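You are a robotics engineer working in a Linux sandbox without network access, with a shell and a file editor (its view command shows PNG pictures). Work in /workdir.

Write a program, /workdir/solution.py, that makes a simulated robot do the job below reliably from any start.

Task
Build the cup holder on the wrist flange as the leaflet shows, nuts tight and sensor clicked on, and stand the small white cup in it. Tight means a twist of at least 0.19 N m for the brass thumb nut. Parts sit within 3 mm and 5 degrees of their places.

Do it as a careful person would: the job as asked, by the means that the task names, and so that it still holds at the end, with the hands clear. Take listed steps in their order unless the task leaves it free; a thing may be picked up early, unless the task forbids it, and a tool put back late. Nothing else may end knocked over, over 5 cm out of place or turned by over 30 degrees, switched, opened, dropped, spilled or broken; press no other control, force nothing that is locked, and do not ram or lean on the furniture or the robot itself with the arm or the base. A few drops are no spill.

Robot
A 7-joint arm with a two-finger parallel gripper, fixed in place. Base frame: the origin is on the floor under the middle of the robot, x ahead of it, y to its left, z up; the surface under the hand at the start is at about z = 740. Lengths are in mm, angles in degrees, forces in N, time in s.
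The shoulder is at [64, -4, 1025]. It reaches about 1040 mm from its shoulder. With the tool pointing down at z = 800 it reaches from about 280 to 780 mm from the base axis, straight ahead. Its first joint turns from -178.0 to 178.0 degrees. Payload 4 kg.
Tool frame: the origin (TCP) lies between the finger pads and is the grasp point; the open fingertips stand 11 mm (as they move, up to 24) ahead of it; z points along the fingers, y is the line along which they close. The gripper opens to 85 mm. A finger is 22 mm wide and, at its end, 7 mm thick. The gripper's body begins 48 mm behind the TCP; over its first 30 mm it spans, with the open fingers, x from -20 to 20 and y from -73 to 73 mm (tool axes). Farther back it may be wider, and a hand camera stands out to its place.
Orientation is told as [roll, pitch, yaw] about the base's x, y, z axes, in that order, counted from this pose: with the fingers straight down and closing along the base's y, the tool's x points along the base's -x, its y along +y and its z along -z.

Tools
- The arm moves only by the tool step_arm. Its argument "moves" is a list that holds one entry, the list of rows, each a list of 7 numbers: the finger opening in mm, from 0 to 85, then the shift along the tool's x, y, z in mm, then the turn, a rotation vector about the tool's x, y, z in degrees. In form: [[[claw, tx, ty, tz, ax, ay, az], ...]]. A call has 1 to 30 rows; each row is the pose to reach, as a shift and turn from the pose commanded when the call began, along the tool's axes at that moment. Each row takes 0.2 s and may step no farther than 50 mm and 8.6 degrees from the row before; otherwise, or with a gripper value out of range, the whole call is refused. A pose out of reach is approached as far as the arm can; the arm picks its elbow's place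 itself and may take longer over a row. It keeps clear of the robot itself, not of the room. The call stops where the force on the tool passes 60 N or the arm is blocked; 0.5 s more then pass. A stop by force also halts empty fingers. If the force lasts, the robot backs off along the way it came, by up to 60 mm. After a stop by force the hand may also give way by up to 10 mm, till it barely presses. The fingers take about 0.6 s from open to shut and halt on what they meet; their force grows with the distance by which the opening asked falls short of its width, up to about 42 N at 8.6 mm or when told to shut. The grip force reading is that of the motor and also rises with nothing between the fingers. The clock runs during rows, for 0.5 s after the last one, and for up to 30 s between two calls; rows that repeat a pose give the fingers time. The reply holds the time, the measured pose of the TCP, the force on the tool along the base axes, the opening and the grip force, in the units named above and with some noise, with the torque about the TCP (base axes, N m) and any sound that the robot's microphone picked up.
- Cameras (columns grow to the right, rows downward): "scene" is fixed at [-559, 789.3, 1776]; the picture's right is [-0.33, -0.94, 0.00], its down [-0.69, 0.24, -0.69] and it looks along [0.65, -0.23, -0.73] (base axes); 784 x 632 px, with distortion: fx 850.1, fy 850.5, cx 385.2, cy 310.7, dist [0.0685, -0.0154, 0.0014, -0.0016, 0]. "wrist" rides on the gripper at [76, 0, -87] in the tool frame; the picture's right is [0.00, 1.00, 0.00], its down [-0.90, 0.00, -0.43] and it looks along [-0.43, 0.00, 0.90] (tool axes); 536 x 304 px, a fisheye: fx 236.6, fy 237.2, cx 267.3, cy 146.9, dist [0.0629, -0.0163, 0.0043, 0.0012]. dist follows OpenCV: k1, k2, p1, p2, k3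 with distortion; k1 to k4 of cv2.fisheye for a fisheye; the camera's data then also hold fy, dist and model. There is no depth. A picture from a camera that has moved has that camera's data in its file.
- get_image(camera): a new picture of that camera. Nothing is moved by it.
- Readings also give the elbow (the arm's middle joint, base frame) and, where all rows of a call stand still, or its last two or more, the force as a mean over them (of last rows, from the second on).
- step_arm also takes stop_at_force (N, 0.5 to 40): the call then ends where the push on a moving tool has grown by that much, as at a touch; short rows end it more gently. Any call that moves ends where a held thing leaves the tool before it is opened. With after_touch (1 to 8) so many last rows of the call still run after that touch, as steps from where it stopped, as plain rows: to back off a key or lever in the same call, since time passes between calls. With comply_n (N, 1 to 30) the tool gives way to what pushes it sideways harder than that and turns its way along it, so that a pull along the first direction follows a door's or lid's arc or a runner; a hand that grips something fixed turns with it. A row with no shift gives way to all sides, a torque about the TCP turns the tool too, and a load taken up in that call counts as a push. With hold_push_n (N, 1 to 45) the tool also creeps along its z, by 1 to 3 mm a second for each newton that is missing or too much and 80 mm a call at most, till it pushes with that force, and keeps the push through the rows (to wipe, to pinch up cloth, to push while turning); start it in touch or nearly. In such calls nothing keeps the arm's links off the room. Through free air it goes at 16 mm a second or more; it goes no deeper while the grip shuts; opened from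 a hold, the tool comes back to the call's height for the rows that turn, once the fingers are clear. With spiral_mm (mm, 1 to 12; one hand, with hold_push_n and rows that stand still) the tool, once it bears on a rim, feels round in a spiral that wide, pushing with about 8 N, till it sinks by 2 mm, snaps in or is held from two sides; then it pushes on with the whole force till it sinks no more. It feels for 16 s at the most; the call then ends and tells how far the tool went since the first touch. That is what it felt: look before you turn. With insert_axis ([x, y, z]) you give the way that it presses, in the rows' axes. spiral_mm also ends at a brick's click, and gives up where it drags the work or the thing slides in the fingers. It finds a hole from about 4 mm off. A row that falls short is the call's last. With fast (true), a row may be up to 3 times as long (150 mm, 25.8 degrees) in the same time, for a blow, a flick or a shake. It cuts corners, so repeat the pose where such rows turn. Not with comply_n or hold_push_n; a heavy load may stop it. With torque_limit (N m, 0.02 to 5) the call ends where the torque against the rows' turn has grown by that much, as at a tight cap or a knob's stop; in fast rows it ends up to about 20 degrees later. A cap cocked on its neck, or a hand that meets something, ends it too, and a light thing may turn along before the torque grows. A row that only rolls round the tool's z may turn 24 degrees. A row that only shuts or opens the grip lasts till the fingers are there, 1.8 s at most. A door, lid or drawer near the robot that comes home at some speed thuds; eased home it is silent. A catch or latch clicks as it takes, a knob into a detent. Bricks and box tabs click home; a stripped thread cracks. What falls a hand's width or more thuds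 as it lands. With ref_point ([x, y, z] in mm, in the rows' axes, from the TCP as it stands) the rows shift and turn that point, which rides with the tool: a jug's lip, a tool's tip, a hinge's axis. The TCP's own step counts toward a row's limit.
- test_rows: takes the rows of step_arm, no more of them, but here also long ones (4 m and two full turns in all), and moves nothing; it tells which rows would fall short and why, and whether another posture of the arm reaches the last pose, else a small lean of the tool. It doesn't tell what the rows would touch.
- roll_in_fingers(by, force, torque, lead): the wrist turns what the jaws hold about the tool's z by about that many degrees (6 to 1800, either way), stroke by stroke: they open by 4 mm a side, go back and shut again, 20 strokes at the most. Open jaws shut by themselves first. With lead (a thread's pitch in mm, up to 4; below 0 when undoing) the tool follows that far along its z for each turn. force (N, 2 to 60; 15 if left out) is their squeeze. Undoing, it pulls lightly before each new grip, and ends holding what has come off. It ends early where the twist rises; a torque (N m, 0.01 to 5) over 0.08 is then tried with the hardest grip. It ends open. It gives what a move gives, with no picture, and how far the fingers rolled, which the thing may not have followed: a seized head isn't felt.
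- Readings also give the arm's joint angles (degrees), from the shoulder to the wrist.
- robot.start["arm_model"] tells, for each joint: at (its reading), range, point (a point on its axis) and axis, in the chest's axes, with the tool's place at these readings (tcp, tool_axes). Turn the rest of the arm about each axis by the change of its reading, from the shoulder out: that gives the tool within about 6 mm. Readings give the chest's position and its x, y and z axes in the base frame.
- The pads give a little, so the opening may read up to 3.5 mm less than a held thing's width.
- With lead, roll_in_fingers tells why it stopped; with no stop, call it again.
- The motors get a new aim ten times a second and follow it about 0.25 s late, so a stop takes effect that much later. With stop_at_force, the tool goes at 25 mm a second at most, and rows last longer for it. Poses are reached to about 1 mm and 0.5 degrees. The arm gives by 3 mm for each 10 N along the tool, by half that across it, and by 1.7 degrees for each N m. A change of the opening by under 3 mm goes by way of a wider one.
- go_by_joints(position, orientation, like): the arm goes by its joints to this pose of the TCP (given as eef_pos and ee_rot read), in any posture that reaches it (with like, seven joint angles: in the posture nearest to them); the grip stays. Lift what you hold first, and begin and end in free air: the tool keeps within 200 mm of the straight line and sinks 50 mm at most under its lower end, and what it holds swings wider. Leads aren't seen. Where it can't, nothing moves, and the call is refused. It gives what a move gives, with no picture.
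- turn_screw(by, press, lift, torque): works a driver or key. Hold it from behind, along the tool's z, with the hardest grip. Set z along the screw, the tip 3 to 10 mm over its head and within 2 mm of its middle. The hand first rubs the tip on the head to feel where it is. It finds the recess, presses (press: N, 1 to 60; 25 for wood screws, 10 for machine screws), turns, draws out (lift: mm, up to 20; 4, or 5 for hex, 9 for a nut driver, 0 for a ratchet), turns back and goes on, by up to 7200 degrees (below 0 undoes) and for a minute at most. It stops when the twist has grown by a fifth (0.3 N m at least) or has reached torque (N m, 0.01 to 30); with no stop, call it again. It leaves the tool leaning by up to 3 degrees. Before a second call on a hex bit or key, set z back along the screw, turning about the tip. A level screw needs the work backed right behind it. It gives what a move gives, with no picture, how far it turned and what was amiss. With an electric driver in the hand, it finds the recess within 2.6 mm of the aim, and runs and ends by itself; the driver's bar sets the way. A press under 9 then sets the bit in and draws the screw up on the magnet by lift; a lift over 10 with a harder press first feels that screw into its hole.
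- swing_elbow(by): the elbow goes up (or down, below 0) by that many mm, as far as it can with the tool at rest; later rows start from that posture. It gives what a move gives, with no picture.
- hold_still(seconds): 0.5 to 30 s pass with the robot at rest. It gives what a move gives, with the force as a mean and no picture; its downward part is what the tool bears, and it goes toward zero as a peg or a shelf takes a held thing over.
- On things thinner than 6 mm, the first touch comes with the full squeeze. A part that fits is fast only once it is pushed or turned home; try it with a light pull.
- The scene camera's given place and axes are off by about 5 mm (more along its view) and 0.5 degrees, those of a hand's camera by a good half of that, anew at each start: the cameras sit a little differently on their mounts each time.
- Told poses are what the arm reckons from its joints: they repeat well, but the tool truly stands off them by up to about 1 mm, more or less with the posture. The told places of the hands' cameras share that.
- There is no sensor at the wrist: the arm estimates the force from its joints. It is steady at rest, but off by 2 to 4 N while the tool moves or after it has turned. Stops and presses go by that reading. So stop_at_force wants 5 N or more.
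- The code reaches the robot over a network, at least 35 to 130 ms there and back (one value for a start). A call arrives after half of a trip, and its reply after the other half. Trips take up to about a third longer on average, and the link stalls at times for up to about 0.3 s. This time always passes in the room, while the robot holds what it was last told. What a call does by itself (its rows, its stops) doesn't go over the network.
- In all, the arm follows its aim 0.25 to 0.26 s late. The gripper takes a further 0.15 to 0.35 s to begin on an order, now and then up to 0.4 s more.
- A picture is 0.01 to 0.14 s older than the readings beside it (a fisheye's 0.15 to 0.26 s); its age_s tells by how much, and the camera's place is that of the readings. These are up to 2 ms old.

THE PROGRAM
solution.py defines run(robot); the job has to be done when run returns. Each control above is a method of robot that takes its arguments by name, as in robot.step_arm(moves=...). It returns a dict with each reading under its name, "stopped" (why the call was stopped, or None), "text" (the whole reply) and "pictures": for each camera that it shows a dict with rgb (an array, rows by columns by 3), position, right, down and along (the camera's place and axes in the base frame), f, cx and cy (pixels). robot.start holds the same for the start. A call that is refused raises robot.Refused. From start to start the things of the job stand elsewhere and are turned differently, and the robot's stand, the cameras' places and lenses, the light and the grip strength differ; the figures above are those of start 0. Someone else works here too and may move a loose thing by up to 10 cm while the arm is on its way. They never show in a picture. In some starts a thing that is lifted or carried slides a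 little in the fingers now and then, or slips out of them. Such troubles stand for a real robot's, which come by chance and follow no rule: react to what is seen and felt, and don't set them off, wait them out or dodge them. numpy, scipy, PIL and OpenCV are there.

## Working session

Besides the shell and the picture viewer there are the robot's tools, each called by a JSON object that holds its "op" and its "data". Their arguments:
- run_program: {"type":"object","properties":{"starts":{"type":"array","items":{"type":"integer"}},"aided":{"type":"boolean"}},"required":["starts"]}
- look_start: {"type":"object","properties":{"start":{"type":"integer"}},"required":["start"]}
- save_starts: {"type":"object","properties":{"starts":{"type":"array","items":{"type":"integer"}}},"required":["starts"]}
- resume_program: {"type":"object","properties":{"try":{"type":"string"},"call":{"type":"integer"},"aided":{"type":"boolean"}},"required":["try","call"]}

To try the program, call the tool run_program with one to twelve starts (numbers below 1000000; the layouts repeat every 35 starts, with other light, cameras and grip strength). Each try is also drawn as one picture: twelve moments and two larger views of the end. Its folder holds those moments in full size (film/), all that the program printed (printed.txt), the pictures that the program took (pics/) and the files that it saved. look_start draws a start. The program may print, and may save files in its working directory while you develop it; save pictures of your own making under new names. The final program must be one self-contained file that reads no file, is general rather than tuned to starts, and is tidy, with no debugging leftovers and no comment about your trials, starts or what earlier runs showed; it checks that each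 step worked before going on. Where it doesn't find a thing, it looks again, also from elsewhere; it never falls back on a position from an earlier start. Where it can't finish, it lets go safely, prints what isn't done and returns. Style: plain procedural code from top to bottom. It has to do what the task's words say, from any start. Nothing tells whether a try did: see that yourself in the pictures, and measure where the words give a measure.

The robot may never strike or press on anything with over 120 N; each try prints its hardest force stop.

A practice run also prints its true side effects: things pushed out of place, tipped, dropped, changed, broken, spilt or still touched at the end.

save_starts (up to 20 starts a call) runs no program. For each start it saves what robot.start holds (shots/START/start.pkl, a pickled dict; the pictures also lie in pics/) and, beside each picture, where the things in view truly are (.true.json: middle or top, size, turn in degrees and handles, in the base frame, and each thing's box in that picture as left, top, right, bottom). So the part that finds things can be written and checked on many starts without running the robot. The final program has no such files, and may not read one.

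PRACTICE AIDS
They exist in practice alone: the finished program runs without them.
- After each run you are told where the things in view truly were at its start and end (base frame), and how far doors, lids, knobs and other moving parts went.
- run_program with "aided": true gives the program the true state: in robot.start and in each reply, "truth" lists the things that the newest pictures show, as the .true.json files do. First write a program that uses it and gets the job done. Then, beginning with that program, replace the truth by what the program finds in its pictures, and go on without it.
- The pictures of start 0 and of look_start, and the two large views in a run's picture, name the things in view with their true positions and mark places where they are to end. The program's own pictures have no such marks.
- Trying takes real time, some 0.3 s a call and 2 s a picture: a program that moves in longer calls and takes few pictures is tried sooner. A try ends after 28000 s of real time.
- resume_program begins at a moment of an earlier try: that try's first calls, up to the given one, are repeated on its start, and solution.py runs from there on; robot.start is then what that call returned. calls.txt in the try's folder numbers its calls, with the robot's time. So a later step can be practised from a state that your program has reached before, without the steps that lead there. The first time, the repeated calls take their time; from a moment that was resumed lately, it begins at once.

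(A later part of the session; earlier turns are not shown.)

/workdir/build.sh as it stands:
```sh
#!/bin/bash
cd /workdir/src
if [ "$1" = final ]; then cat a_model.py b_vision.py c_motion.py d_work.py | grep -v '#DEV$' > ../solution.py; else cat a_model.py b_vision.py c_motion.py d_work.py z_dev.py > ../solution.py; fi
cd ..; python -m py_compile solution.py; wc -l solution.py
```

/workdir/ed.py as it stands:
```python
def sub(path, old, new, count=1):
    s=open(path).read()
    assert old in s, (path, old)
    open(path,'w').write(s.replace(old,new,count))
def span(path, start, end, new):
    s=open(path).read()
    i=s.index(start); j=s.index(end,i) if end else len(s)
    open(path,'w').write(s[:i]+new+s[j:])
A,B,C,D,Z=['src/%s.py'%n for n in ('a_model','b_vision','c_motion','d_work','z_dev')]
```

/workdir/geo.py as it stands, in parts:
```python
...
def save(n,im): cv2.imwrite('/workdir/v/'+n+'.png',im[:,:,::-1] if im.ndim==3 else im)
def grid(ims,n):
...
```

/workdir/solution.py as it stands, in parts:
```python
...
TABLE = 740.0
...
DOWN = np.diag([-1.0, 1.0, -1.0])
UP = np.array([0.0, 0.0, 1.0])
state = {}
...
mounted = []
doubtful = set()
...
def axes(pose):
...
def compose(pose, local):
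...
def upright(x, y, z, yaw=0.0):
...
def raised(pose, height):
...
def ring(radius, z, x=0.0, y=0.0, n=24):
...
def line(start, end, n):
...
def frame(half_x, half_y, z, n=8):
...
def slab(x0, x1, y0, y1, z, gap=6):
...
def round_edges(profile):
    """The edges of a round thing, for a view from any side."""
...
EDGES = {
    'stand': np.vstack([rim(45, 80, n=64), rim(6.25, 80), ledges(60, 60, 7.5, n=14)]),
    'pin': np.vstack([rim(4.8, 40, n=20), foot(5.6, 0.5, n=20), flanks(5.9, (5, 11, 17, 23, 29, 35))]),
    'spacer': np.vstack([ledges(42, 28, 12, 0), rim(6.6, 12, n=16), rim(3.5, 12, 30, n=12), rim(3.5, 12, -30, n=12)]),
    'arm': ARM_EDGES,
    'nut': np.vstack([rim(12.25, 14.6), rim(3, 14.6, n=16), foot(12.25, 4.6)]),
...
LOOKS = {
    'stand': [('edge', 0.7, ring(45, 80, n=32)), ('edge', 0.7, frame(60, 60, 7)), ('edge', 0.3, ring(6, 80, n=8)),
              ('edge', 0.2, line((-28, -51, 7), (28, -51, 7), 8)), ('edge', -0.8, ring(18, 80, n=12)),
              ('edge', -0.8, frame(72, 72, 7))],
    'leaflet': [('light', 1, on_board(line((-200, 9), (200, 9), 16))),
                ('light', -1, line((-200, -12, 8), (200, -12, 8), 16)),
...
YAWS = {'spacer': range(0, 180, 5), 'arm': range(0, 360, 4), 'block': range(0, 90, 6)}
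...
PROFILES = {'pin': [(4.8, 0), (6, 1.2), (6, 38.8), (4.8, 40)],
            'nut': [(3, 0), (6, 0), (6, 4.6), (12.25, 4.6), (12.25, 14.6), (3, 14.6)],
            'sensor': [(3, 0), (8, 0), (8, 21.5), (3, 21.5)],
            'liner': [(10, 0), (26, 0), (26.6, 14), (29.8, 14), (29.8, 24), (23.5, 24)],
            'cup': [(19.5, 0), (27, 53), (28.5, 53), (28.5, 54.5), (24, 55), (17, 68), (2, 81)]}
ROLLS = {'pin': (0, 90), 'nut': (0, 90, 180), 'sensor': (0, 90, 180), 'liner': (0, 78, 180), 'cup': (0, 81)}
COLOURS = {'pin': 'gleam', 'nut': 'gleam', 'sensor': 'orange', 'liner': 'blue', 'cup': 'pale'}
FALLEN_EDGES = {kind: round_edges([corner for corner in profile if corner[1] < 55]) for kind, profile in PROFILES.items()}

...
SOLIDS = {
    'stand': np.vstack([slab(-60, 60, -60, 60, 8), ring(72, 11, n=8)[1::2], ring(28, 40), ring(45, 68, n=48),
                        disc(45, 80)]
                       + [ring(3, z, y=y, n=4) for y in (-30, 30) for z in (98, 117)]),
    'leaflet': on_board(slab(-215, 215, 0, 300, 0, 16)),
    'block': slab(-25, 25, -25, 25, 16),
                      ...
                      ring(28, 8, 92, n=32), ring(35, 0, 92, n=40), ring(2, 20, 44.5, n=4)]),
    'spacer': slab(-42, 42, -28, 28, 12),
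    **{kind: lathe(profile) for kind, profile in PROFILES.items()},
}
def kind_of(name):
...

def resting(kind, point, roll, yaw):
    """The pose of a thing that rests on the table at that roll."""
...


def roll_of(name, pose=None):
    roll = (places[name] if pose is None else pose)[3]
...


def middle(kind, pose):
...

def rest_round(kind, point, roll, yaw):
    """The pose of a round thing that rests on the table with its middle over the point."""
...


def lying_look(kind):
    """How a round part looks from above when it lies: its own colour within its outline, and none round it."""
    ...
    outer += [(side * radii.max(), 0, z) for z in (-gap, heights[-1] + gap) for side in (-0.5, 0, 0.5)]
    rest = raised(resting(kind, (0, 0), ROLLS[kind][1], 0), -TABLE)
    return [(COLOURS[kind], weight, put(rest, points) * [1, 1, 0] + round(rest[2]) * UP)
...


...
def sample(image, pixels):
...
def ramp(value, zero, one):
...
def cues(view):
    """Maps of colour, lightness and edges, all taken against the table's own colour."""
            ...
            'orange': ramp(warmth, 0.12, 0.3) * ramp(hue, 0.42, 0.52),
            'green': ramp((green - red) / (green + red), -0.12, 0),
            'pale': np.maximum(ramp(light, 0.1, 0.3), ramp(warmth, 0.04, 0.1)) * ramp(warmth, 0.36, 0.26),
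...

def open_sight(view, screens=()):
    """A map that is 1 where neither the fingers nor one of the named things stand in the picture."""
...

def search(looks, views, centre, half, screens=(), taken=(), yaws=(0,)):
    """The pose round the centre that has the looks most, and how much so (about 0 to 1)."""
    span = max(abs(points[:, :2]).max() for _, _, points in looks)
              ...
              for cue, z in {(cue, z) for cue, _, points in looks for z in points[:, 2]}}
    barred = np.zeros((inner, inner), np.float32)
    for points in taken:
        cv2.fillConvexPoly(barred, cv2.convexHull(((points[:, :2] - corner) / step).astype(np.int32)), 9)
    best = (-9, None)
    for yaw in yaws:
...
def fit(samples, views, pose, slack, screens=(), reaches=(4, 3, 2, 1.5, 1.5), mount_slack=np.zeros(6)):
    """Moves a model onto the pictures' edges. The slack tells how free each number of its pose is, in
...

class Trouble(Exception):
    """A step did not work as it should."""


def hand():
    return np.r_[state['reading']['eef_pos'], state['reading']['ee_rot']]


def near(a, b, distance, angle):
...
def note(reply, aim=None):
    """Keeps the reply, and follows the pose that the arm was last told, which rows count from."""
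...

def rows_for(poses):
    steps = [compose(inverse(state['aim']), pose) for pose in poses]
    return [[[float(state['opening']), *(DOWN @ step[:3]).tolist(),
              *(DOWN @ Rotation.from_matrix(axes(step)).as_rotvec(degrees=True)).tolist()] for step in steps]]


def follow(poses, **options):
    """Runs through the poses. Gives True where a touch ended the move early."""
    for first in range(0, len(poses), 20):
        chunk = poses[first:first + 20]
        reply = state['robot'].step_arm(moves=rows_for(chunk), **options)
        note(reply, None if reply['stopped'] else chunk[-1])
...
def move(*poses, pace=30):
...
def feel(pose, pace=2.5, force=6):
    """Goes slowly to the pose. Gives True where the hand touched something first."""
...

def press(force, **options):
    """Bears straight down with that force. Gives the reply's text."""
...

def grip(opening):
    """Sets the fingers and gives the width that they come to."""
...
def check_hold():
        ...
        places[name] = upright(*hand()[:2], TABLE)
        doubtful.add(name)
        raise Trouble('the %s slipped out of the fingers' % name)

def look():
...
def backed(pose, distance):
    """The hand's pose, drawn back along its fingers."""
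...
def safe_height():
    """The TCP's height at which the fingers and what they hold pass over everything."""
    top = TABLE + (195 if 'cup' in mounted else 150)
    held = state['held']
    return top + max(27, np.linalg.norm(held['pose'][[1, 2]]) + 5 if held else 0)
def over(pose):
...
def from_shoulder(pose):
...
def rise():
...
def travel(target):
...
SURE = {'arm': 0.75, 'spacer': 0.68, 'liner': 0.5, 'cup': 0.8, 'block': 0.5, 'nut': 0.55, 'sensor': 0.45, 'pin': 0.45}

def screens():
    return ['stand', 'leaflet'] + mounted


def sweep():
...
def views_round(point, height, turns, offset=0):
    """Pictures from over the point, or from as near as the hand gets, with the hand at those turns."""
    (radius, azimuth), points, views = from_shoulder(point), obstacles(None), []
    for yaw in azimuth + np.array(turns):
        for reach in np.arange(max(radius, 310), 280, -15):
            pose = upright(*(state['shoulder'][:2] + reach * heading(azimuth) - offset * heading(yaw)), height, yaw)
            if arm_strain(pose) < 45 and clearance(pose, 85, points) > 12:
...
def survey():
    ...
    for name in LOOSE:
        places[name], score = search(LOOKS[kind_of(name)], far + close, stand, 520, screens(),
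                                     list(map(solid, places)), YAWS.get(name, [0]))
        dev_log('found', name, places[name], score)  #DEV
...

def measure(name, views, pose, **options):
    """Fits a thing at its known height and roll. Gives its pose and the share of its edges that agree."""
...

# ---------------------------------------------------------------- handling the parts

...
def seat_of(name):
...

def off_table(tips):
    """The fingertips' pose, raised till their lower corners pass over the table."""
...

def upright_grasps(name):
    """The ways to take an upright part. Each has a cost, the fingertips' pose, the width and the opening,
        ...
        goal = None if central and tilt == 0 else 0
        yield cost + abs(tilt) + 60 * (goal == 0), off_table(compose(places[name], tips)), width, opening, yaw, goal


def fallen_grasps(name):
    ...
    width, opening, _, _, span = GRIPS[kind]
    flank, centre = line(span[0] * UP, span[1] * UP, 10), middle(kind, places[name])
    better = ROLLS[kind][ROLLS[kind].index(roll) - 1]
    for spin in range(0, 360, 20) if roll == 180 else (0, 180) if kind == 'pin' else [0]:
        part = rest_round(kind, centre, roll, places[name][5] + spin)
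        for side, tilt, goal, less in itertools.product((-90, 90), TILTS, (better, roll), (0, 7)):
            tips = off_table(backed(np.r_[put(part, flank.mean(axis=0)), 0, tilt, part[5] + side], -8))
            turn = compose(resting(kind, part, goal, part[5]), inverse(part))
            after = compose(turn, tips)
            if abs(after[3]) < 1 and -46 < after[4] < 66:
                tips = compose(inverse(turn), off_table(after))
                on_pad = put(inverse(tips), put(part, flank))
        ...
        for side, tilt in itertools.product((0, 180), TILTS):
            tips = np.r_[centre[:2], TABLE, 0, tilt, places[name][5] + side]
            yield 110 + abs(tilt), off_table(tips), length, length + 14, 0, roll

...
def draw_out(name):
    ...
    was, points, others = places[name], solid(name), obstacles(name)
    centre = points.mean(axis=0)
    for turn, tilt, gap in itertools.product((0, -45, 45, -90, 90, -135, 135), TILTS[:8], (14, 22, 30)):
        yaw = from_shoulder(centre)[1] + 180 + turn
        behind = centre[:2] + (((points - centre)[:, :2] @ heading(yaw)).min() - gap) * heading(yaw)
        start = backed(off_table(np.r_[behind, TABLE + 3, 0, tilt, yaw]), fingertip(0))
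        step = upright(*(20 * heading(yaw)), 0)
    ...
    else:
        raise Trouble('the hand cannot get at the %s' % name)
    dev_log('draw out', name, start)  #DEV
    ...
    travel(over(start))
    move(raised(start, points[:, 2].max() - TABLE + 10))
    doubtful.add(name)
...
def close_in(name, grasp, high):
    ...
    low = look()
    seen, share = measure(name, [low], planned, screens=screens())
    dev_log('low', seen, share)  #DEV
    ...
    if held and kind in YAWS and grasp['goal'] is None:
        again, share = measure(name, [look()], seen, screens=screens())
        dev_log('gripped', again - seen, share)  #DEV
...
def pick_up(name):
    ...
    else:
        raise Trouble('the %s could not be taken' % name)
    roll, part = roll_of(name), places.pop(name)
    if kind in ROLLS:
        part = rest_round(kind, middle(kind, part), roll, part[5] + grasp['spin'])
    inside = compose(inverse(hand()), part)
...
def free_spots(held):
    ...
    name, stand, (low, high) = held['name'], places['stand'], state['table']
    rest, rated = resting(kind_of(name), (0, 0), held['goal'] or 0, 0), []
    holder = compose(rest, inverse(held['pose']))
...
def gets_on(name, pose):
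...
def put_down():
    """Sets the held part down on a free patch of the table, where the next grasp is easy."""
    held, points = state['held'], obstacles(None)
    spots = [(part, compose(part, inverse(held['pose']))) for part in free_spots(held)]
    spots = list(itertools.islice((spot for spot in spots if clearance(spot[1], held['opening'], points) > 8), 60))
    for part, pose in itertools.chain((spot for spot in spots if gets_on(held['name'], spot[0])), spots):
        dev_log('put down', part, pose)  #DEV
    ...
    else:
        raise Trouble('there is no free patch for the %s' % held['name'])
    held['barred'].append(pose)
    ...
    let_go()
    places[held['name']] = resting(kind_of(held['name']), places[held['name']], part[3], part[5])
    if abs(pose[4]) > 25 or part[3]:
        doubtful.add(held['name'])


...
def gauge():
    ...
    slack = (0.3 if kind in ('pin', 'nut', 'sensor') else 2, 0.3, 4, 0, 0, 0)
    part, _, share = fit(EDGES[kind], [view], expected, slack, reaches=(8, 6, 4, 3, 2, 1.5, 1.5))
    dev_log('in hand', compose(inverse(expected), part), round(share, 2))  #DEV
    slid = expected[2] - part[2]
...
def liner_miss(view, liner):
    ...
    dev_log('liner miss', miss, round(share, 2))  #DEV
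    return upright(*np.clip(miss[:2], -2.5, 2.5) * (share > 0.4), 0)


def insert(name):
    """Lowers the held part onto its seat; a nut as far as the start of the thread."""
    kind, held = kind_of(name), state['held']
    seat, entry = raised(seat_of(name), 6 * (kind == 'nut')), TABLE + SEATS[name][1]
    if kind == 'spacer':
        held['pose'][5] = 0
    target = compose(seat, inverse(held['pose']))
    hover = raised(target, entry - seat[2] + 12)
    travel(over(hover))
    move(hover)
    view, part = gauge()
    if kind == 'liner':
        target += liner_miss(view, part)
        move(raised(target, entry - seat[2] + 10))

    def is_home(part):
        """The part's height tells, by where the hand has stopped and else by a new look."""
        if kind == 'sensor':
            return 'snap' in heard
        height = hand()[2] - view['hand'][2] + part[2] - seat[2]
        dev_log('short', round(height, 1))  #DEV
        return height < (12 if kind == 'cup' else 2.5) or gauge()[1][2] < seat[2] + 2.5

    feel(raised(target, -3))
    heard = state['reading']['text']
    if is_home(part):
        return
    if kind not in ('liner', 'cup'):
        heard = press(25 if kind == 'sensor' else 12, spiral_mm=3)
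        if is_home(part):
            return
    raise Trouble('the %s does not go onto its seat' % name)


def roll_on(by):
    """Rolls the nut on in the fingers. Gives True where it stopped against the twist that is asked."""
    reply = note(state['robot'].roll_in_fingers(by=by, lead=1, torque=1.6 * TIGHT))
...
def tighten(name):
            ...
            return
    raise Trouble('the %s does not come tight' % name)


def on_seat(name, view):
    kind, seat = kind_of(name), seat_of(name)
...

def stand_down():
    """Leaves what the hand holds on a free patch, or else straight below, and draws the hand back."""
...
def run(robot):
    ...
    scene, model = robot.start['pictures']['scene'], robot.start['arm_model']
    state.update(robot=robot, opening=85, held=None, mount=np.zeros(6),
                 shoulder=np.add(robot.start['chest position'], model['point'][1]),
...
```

View /workdir/v/cuph.png

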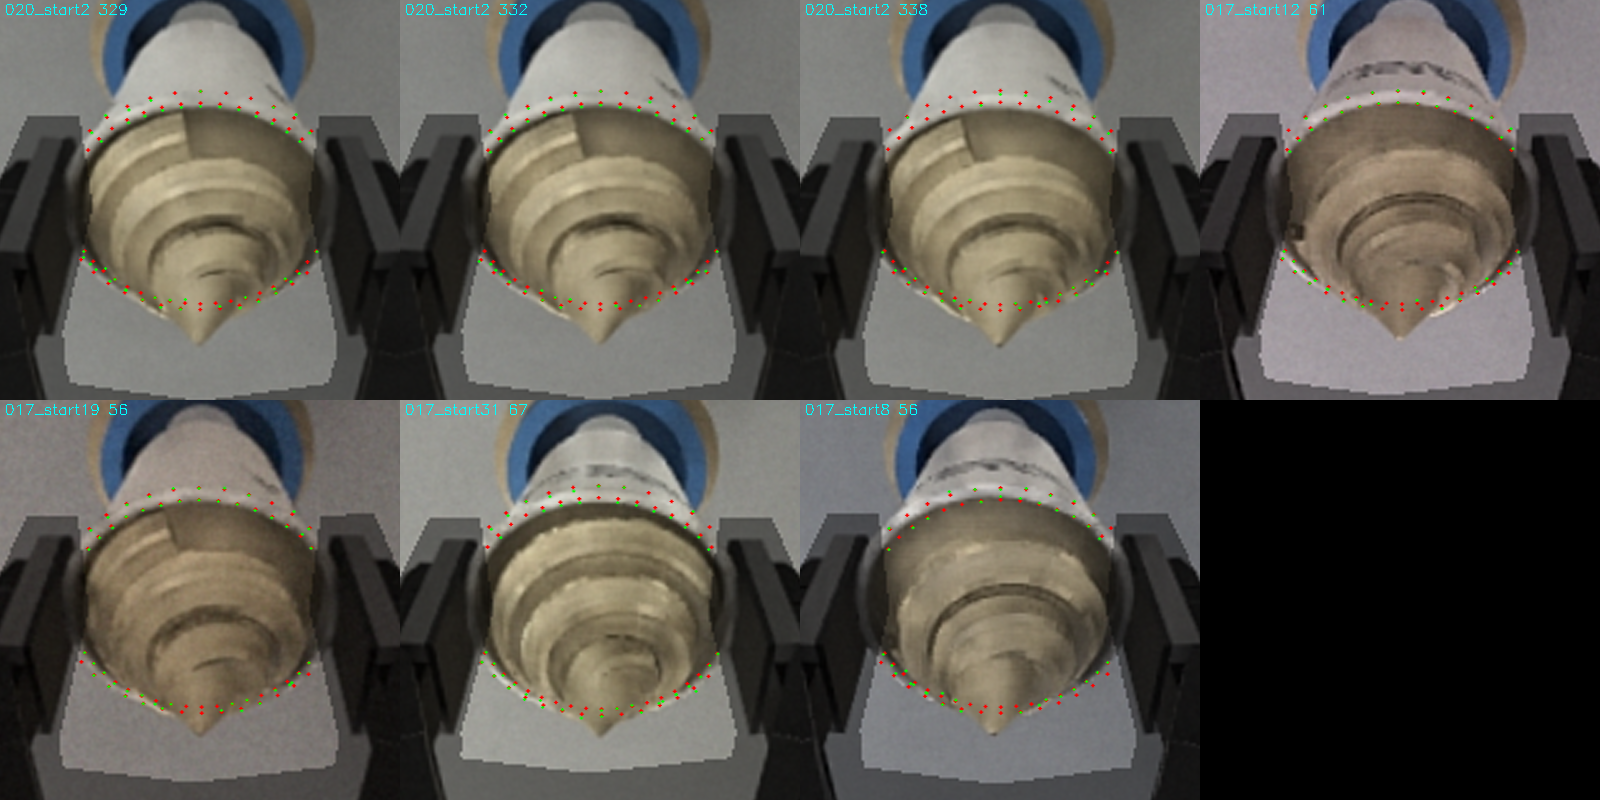

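```bash
cd /workdir && grep -B3 "slipped out" runs/01[0-9]*/out.txt | grep -v "truth\|picture" | cut -c1-200 | grep -v "^--" | tail -80
```

```text
runs/017_start28/out.txt-#     pick_up>move>follow 196.3 [44.1, 639.4, 885.0] [-0.3, 0.0, -157.5] F [-1.5, -1.5, 3.6] Tz -0.2 w 0.0 31.5 j [13, -63] ['stopped in row 9: the held thing left the tool; t
runs/017_start28/out.txt:# TROUBLE the spacer slipped out of the fingers
runs/017_start3/out.txt-#     pick_up>move>follow 168.5 [92.1, 709.3, 916.8] [0.2, 10.0, -76.6] F [0.2, 0.5, -0.3] Tz 0.06 w 0.0 34.4 j [6, 20] ['heard: thud']  HELD arm [  16.1   -0.7 -166.5] tilt 0
runs/017_start3/out.txt:# TROUBLE the arm slipped out of the fingers
```

```bash
cd /workdir && python - <<'E'
from vis import *
from t40 import cr
ims=[]
for run in ('020_start11','020_start0'):
    D=load(run); c=0
    for n,d in D.items():
        ts=[t for t in d['truth'] or [] if t['name'].endswith('pin')]
        if ts and ts[0]['centre'][2]>800 and not d['held'] and apart(ts[0]['centre'],d['hand'])<90 and c<6:
            v=use(d); t=ts[0]; c+=1; print(run,n,t['centre'],t['tilt'],d['hand'].round(), put(inverse(places['stand']),t['centre']).round())
            px=project(v,np.array(t['centre'],float)); kk=3; size=260
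            M=np.array([[kk,0,size/2-kk*px[0]],[0,kk,size/2-kk*px[1]]]); ims.append(cv2.warpAffine(v['rgb'],M,(size,size),flags=cv2.INTER_CUBIC).clip(0,255).astype(np.uint8))
geo.save('onst',geo.grid(ims,6))
E
```

```text
020_start11 14 [272.0, 494.0, 840.0] 0 [248. 513. 917.  -0.  -0. -23.] [  3.  -8. 100.]
020_start11 15 [272.0, 494.0, 840.0] 0 [ 287.  529.  917.   -0.   -0. -113.] [  3.  -8. 100.]
020_start11 16 [272.0, 494.0, 840.0] 0 [303. 490. 917.  -0.   0. 157.] [  3.  -8. 100.]
020_start11 17 [272.0, 494.0, 840.0] 0 [ 276.  501. 1020.    0.   -0.  -23.] [  3.  -8. 100.]
020_start11 18 [272.0, 494.0, 840.0] 0 [ 276.  501. 1020.   -0.    0. -112.] [  3.  -8. 100.]
020_start11 19 [272.0, 494.0, 840.0] 0 [ 275.  502. 1020.    0.   -0.  157.] [  3.  -8. 100.]
020_start0 21 [383.0, 522.0, 840.0] 0 [392. 520. 918.  -0.   0. -35.] [-38. -11. 100.]
020_start0 22 [383.0, 522.0, 840.0] 0 [ 436.  528.  917.    0.    0. -125.] [-38. -11. 100.]
020_start0 23 [383.0, 522.0, 840.0] 0 [442. 486. 918.  -0.   0. 145.] [-38. -11. 100.]
020_start0 24 [383.0, 522.0, 840.0] 0 [ 418.  503. 1020.   -0.   -0.  -35.] [-38. -11. 100.]
020_start0 25 [383.0, 522.0, 840.0] 0 [ 418.  503. 1020.   -0.    0. -125.] [-38. -11. 100.]
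020_start0 26 [383.0, 522.0, 840.0] 0 [ 418.  503. 1020.   -0.   -0.  145.] [-38. -11. 100.]
```

View /workdir/v/onst.png

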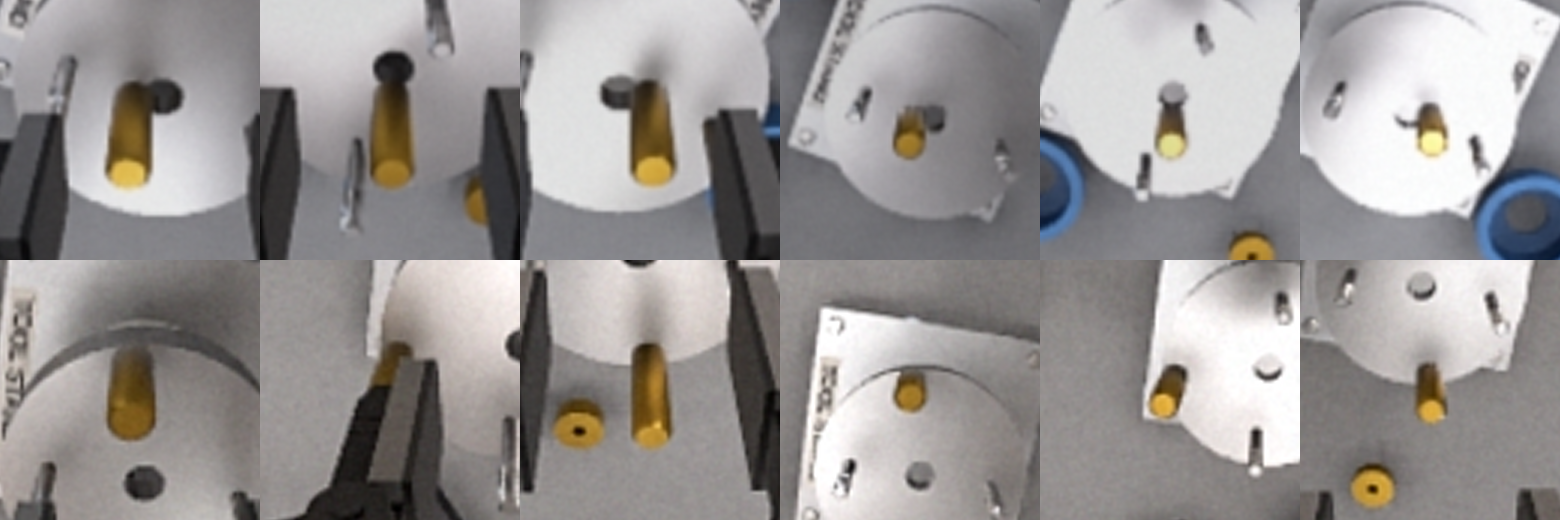

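```bash
cd /workdir && cp -r src src_v3 && python - <<'E'
from ed import *
# --- model
sub(A,"    'spacer': slab(-42, 42, -28, 28, 12),\n","    'spacer': np.vstack([slab(-42, 42, -28, 28, 12), frame(42, 28, 0)]),\n")
span(A,"def resting(","def roll_of(",'''def floor_of(kind, pose):
    return put(pose, SOLIDS[kind])[:, 2].min()


def resting(kind, point, roll, yaw):
    """The pose of a thing that rests at that roll, on a level through the point."""
    pose = np.array([*point[:3], roll, 0, yaw], float)
    return raised(pose, point[2] - floor_of(kind, pose))


''')
span(A,"def rest_round(","def lying_look(",'''def turned(kind, pose, roll, yaw):
    """The pose of a round thing that rests in the same place at another roll and yaw."""
    other = resting(kind, floor_of(kind, pose) * UP, roll, yaw)
    return other + upright(*(middle(kind, pose) - middle(kind, other))[:2], 0)


''')
sub(A,"rest = raised(resting(kind, (0, 0), ROLLS[kind][1], 0), -TABLE)","rest = resting(kind, (0, 0, 0), ROLLS[kind][1], 0)")
sub(A,"FALLEN_EDGES = {kind: round_edges([corner for corner in profile if corner[1] < 55]) for kind, profile in PROFILES.items()}",
      "FALLEN_EDGES = {kind: round_edges([corner for corner in PROFILES[kind] if corner[1] < 55]) for kind in PROFILES}")
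# --- vision
sub(B,"ramp((green - red) / (green + red), -0.12, 0)","ramp((green - red) / (green + red), -0.28, -0.12)")
sub(B,"def search(looks, views, centre, half, screens=(), taken=(), yaws=(0,)):","def search(looks, views, centre, half, screens=(), taken=np.zeros((0, 3)), yaws=(0,)):")
sub(B,'''"""The pose round the centre that has the looks most, and how much so (about 0 to 1)."""''',
 '''"""The pose round the centre and on its level that has the looks most, and how much so (about 0 to 1).
    It keeps off the taken points."""''')
span(B,"    barred = np.zeros((inner","    best = (-9",'''    barred = np.zeros((inner, inner), np.float32)
    for cell in np.rint((taken[abs(taken[:, 2] - centre[2] - 43) < 40, :2] - corner) / step).astype(int).tolist():
        cv2.circle(barred, cell, round(6 / step), 9, -1)
''')
# --- motion
span(C,"def rows_for(","def follow(",'''def rows_for(poses):
    rows, last = [], np.zeros(3)
    for pose in poses:
        step = compose(inverse(state['aim']), pose)
        turn = Rotation.from_matrix(axes(step)).as_rotvec(degrees=True)
        last = turn if np.linalg.norm(turn - last) < 180 else turn * (1 - 360 / np.linalg.norm(turn))
        rows.append(np.r_[state['opening'], DOWN @ step[:3], DOWN @ last].tolist())
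    return [rows]


''')
sub(C,"    top = TABLE + (195 if 'cup' in mounted else 150)\n","    top = max(TABLE + 150, places['cup'][2] + 105 if 'cup' in places else 0)\n")
sub(C,'''class Trouble(Exception):
    """A step did not work as it should."""
''','''class Trouble(Exception):
    """A step did not work as it should."""


class Impasse(Trouble):
    """A trouble that a new attempt seldom mends."""
''')
# --- work
sub(D,'''def screens():
    return ['stand', 'leaflet'] + mounted
''','''def screens(floor):
    """The things that can hide a part on that level."""
    return ['leaflet'] + (['stand'] + mounted if floor < TABLE + 30 else [])
''')
sub(D,'''    (radius, azimuth), points, views = from_shoulder(point), obstacles(None), []
''','''    (radius, azimuth), points, views = from_shoulder(point), obstacles(None), []
    rise()
    state['opening'] = 85
''')
sub(D,'''far + close, stand, 520, screens(),
                                     list(map(solid, places)), YAWS.get(name, [0]))''','''far + close, stand, 520, screens(TABLE),
                                     obstacles(name), YAWS.get(name, [0]))''')
span(D,"def measure(","# ---------------------------------------------------------------- handling",'''def measure(name, views, pose):
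    """Fits a thing at its known roll. Gives its pose and the share of its edges that agree."""
    kind, roll = kind_of(name), roll_of(name, pose)
    floor = floor_of(kind, pose)
    if not roll:
        slack = (5, 5, 4 * (floor > TABLE + 30 and len(views) > 2), 0, 0, 5 * (kind in YAWS))
        return fit(EDGES[kind], views, pose, slack, screens(floor))[::2]
    slack = (5, 5, 0, 0, 0, 0) if roll == 180 else (5, 0, 5, 0, 12, 0)
    pose, _, share = fit(FALLEN_EDGES[kind], views, pose, slack, screens(floor), (6, 4, 3, 2, 1.5, 1.5))
    return resting(kind, (*pose[:2], floor), roll, pose[5]), share


def lamp_amiss(view, pose):
    """How plainly the sensor's green lamp is not at the end that the pose takes for its top (0 to 1)."""
    ray = view['position'] - middle('sensor', pose)
    facing = axes(pose)[:, 2] @ ray / np.linalg.norm(ray)
    pixels = project(view, put(pose, ring(1.5, 22 * (facing > 0), n=6)))
    green = sample(cues(view)['green'], pixels).max()
    dev_log('   lamp', round(facing, 2), round(green, 2))  #DEV
    return ramp(facing * (1 - 2 * green), 0.2, 0.6) * sample(open_sight(view), pixels).min()


def best_rest(name, views, guesses):
    """Fits each guess as it is and turned end for end. Gives the pose that agrees best, and its share."""
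    kind, rated = kind_of(name), []
    rolls = [roll_of(name, guess) for guess in guesses]
    twins = [turned(kind, guess, roll if roll % 180 else 180 - roll, guess[5] + 180)
             for guess, roll in zip(guesses, rolls) if roll or 180 in ROLLS.get(kind, [])]
    for guess in guesses + twins:
        pose, share = measure(name, views, guess)
        merit = share + 0.06 * (axes(pose)[:, 2] @ axes(places[name])[:, 2] > 0.8)
        if kind == 'sensor':
            merit -= 0.4 * np.mean([lamp_amiss(view, pose) for view in views])
        dev_log('   rest', name, pose, 'share %.2f merit %.2f' % (share, merit))  #DEV
        rated.append((merit, pose, share))
    return max(rated, key=lambda entry: entry[0])[1:]


def likely_poses(name, views, point, half, tried=()):
    """Where round the point the thing shows best, standing or lying, on the table, on the stand's foot
    or on its top. Each find is a score, which is over 1 where it is likely, and a pose."""
    kind, stand, finds = kind_of(name), places['stand'], []
    taken, areas = np.vstack([obstacles(name), *tried]), [(upright(*point[:2], TABLE), half)]
    if apart(point, stand) < half + 70:
        top = 80 + 12 * len({'spacer', 'arm'} & set(mounted))
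        areas += [(raised(stand, height), 70) for height in (8, top)]
    for centre, span in areas:
        pose, score = search(LOOKS[kind], views, centre, span, screens(centre[2]), taken, YAWS.get(kind, [0]))
        finds.append((score / SURE[kind], pose))
        if kind in ROLLS:
            pose, score = search(lying_look(kind), views, centre, span, screens(centre[2]), taken, range(0, 360, 10))
            finds.append((score / 0.55, resting(kind, pose, ROLLS[kind][1], pose[5])))
    dev_log('   likely', name, [(round(float(s), 2), p.round()) for s, p in finds])  #DEV
    return sorted(finds, key=lambda find: -find[0])


def spot(name, view, half, least_share=0.45):
    """Follows a thing whose way of resting is known, and notes where it is."""
    kind, guess, score = kind_of(name), places[name], 1
    if not roll_of(name) and guess[2] < TABLE + 1:
        guess, score = search(LOOKS[kind], [view], guess, half, screens(TABLE), obstacles(name), YAWS.get(kind, [0]))
    pose, share = measure(name, [view], guess) if score > SURE[kind] else (guess, 0)
    dev_log('spot', name, pose, round(score, 2), round(share, 2), 'moved %.1f' % apart(pose, places[name]))  #DEV
    if share > least_share:
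        places[name] = pose
    return share > least_share


def examine(name, point):
    """Looks closely from three sides whether the thing is at the point, and notes how it rests."""
    kind, views = kind_of(name), views_round(point, safe_height(), (-90, -180, -270), 30)
    guesses = [pose for score, pose in likely_poses(name, views, point, 50)[:3] if score > 0.8]
    guesses += [turned(kind, guess, guess[3], guess[5] + turn) for guess in guesses if guess[3] for turn in (45, 90, 135)]
    if apart(point, seat_of(name)) < 50:
        guesses += [raised(seat_of(name), height) for height in (0, 5)]
    pose, share = best_rest(name, views, guesses) if guesses else (None, 0)
    dev_log('examined', name, pose, round(share, 2))  #DEV
    if share > 0.42:
        places[name] = pose
        doubtful.discard(name)
    return share > 0.42


def seek(name):
    """Looks for a thing at its last known place, then round about, then over the whole table."""
    last, views, tried = places[name], [], []
    if examine(name, last):
        return
    for centre, half in ((last, 220), (places['stand'], 520)):
        views += views_round(centre, TABLE + 280, (-90, -180, -270)) + (sweep() if views else [])
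        for some in [views] * 3 + [[view] for view in views]:
            score, guess = likely_poses(name, some, centre, half, tried)[0]
            if score > 1 and len(tried) < 10:
                if examine(name, guess):
                    return
                tried.append(put(guess, np.vstack([SOLIDS[kind_of(name)], ring(12, 8)])))
    raise Impasse('the %s is not in sight' % name)


''')
span(D,"def off_table(","def upright_grasps(",'''def off_floor(tips, floor):
    """The fingertips' pose, raised till their lower corners pass over the floor."""
    return raised(tips, max(floor + 2 + 11 * np.sin(np.radians(abs(tips[4]))) - tips[2], 0))


''')
sub(D,'''        yield cost + abs(tilt) + 60 * (goal == 0), off_table(compose(places[name], tips)), width, opening, yaw, goal
''','''        tips = off_floor(compose(places[name], tips), places[name][2])
        yield cost + abs(tilt) + 60 * (goal == 0), tips, width, opening, yaw, goal
''')
sub(D,"    flank, centre = line(span[0] * UP, span[1] * UP, 10), middle(kind, places[name])\n","    flank, floor = line(span[0] * UP, span[1] * UP, 10), floor_of(kind, places[name])\n")
sub(D,"part = rest_round(kind, centre, roll, places[name][5] + spin)","part = turned(kind, places[name], roll, places[name][5] + spin)")
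sub(D,"tips = off_table(backed(np.r_[put(part, flank.mean(axis=0)), 0, tilt, part[5] + side], -8))","tips = off_floor(backed(np.r_[put(part, flank.mean(axis=0)), 0, tilt, part[5] + side], -8), floor)")
sub(D,"turn = compose(resting(kind, part, goal, part[5]), inverse(part))","turn = compose(resting(kind, floor * UP, goal, part[5]), inverse(part))")
sub(D,"compose(inverse(turn), off_table(after))","compose(inverse(turn), off_floor(after, floor))")
sub(D,'''            tips = np.r_[centre[:2], TABLE, 0, tilt, places[name][5] + side]
            yield 110 + abs(tilt), off_table(tips), length''','''            tips = np.r_[middle(kind, places[name])[:2], floor, 0, tilt, places[name][5] + side]
            yield 110 + abs(tilt), off_floor(tips, floor), length''')
sub(D,"    centre = points.mean(axis=0)\n","    centre, floor = points.mean(axis=0), points[:, 2].min()\n")
sub(D,"off_table(np.r_[behind, TABLE + 3, 0, tilt, yaw])","off_floor(np.r_[behind, floor + 3, 0, tilt, yaw], floor)")
sub(D,"raise Trouble('the hand cannot get at the %s' % name)","doubtful.add(name)\n        raise Impasse('the hand cannot get at the %s' % name)")
sub(D,"move(raised(start, points[:, 2].max() - TABLE + 10))","move(raised(start, points[:, 2].max() - floor + 10))")
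sub(D,"measure(name, [low], planned, screens=screens())","measure(name, [low], planned)")
sub(D,"measure(name, [look()], seen, screens=screens())","measure(name, [look()], seen)")
sub(D,"raise Trouble('the %s could not be taken' % name)","raise Impasse('the %s could not be taken' % name)")
sub(D,"rest_round(kind, middle(kind, part), roll, part[5] + grasp['spin'])","turned(kind, part, roll, part[5] + grasp['spin'])")
sub(D,"resting(kind_of(name), (0, 0), held['goal'] or 0, 0)","resting(kind_of(name), TABLE * UP, held['goal'] or 0, 0)")
sub(D,'''    places[held['name']] = resting(kind_of(held['name']), places[held['name']], part[3], part[5])
    if abs(pose[4]) > 25 or part[3]:
        doubtful.add(held['name'])
''','''    places[name] = resting(kind_of(name), (*places[name][:2], TABLE), part[3], part[5])
    if abs(pose[4]) > 25 or part[3]:
        doubtful.add(name)
''')
sub(D,"    held, points = state['held'], obstacles(None)\n","    held, name, points = state['held'], state['held']['name'], obstacles(None)\n")
sub(D,"gets_on(held['name'], spot[0])","gets_on(name, spot[0])")
sub(D,"'there is no free patch for the %s' % held['name']","'there is no free patch for the %s' % name")
sub(D,"    part, _, share = fit(EDGES[kind], [view], expected, slack, reaches=(8, 6, 4, 3, 2, 1.5, 1.5))\n",
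"""    part, _, share = max((fit(EDGES[kind], [view], raised(expected, -drop), slack) for drop in (0, 4, 8)),
                         key=lambda result: result[2])
""")
span(D,"def insert(","def roll_on(",'''def insert(name):
    """Lowers the held part onto its seat; a nut as far as the start of the thread."""
    kind, held = kind_of(name), state['held']
    seat = raised(seat_of(name), 6 * (kind == 'nut'))
    drop = TABLE + SEATS[name][1] + 12 - seat[2]
    if kind == 'spacer':
        held['pose'][5] = 0
    hover = raised(compose(seat, inverse(held['pose'])), drop)

    def is_home():
        """The sensor's click tells; else the part's height, by where the hand stopped or by a new look."""
        if kind == 'sensor':
            state['clicked'] = 'snap' in state['reading']['text']
            return state['clicked']
        height = hand()[2] - view['hand'][2] + part[2] - seat[2]
        dev_log('short', round(height, 1))  #DEV
        return height < (12 if kind == 'cup' else 2.5) or gauge()[1][2] < seat[2] + 2.5

    travel(over(hover))
    for _ in range(3 if kind == 'liner' else 1):
        move(hover)
        view, part = gauge()
        if kind == 'liner':
            hover[:2] = state['aim'][:2] + liner_miss(view, part)
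            move(hover)
        feel(raised(hover, -drop - 3))
        if is_home():
            return
    if kind not in ('liner', 'cup'):
        press(25 if kind == 'sensor' else 12)
        if is_home():
            return
    raise Trouble('the %s does not go onto its seat' % name)


''')
sub(D,"    return upright(*np.clip(miss[:2], -2.5, 2.5) * (share > 0.4), 0)","    return np.clip(miss[:2], -2.5, 2.5) * (share > 0.4)")
span(C,"def press(","def grip(",'''def press(force):
    """Bears straight down with that force, feeling round for the way in."""
    note(state['robot'].step_arm(moves=rows_for([state['aim']] * 8), hold_push_n=force, spiral_mm=3))
    check_hold()


''')
sub(D,"    raise Trouble('the %s does not come tight' % name)","    doubtful.add(name)\n    raise Impasse('the %s does not come tight' % name)")
span(D,"def on_seat(","def stand_down(",'''def sits(name):
    """Whether the part was last seen on its seat; a nut may still be at the start of the thread."""
    miss = places[name] - seat_of(name)
    return (np.hypot(*miss[:2]) < 2.5 and -3 < miss[2] < (9 if kind_of(name) == 'nut' else 3)
            and not roll_of(name) and (name != 'sensor' or state['clicked']))


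def check_seat(name):
    """Looks whether the part is on its seat, if need be from three more sides."""
    kind, seat, view = kind_of(name), seat_of(name), look()
    part, share = measure(name, [view], seat)
    score = search(LOOKS[kind], [view], seat, 6, yaws=[seat[5]])[1]
    dev_log('on seat', name, part - seat, round(share, 2), round(score, 2))  #DEV
    if share > 0.45 and score > SURE[kind] / 2 and near(part, seat, 3, 5):
        return True
    doubtful.add(name)
    return examine(name, seat) and sits(name) and places[name][2] < seat[2] + 3


def install(name):
    """Mounts one part. After a trouble it goes on from wherever the part is then."""
    patience = 16
    while patience > 0:
        patience -= 1
        try:
            if state['held']:
                put_down()
            for other in sorted(doubtful):
                seek(other)
            if not sits(name):
                if name in ('pin', 'arm'):
                    clear_the_way()
                if not pick_up(name):
                    continue
                insert(name)
                opening, state['held'], places[name] = state['held']['opening'], None, seat_of(name)
                if kind_of(name) != 'nut':
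                    grip(opening)
            if kind_of(name) == 'nut':
                tighten(name)
            rise()
            if not check_seat(name):
                raise Trouble('the %s is not on its seat' % name)
            places[name] = seat_of(name)
            mounted.append(name)
            return
        except Trouble as trouble:
            print('Trying again:', trouble)
            dev_log('TROUBLE', trouble)  #DEV
            patience -= 5 * isinstance(trouble, Impasse)
    raise Trouble('the %s could not be mounted' % name)


''')
sub(D,"state.update(robot=robot, opening=85, held=None, mount=np.zeros(6),","state.update(robot=robot, opening=85, held=None, clicked=False, mount=np.zeros(6),")
E
./build.sh; grep -n "rest_round\|off_table\|screens()" solution.py; python -m pyflakes solution.py 2>/dev/null | head; awk 'length>120{print FILENAME": "FNR}' src/[a-d]*.py
```

```text
1373 solution.py
src/d_work.py: 146
```

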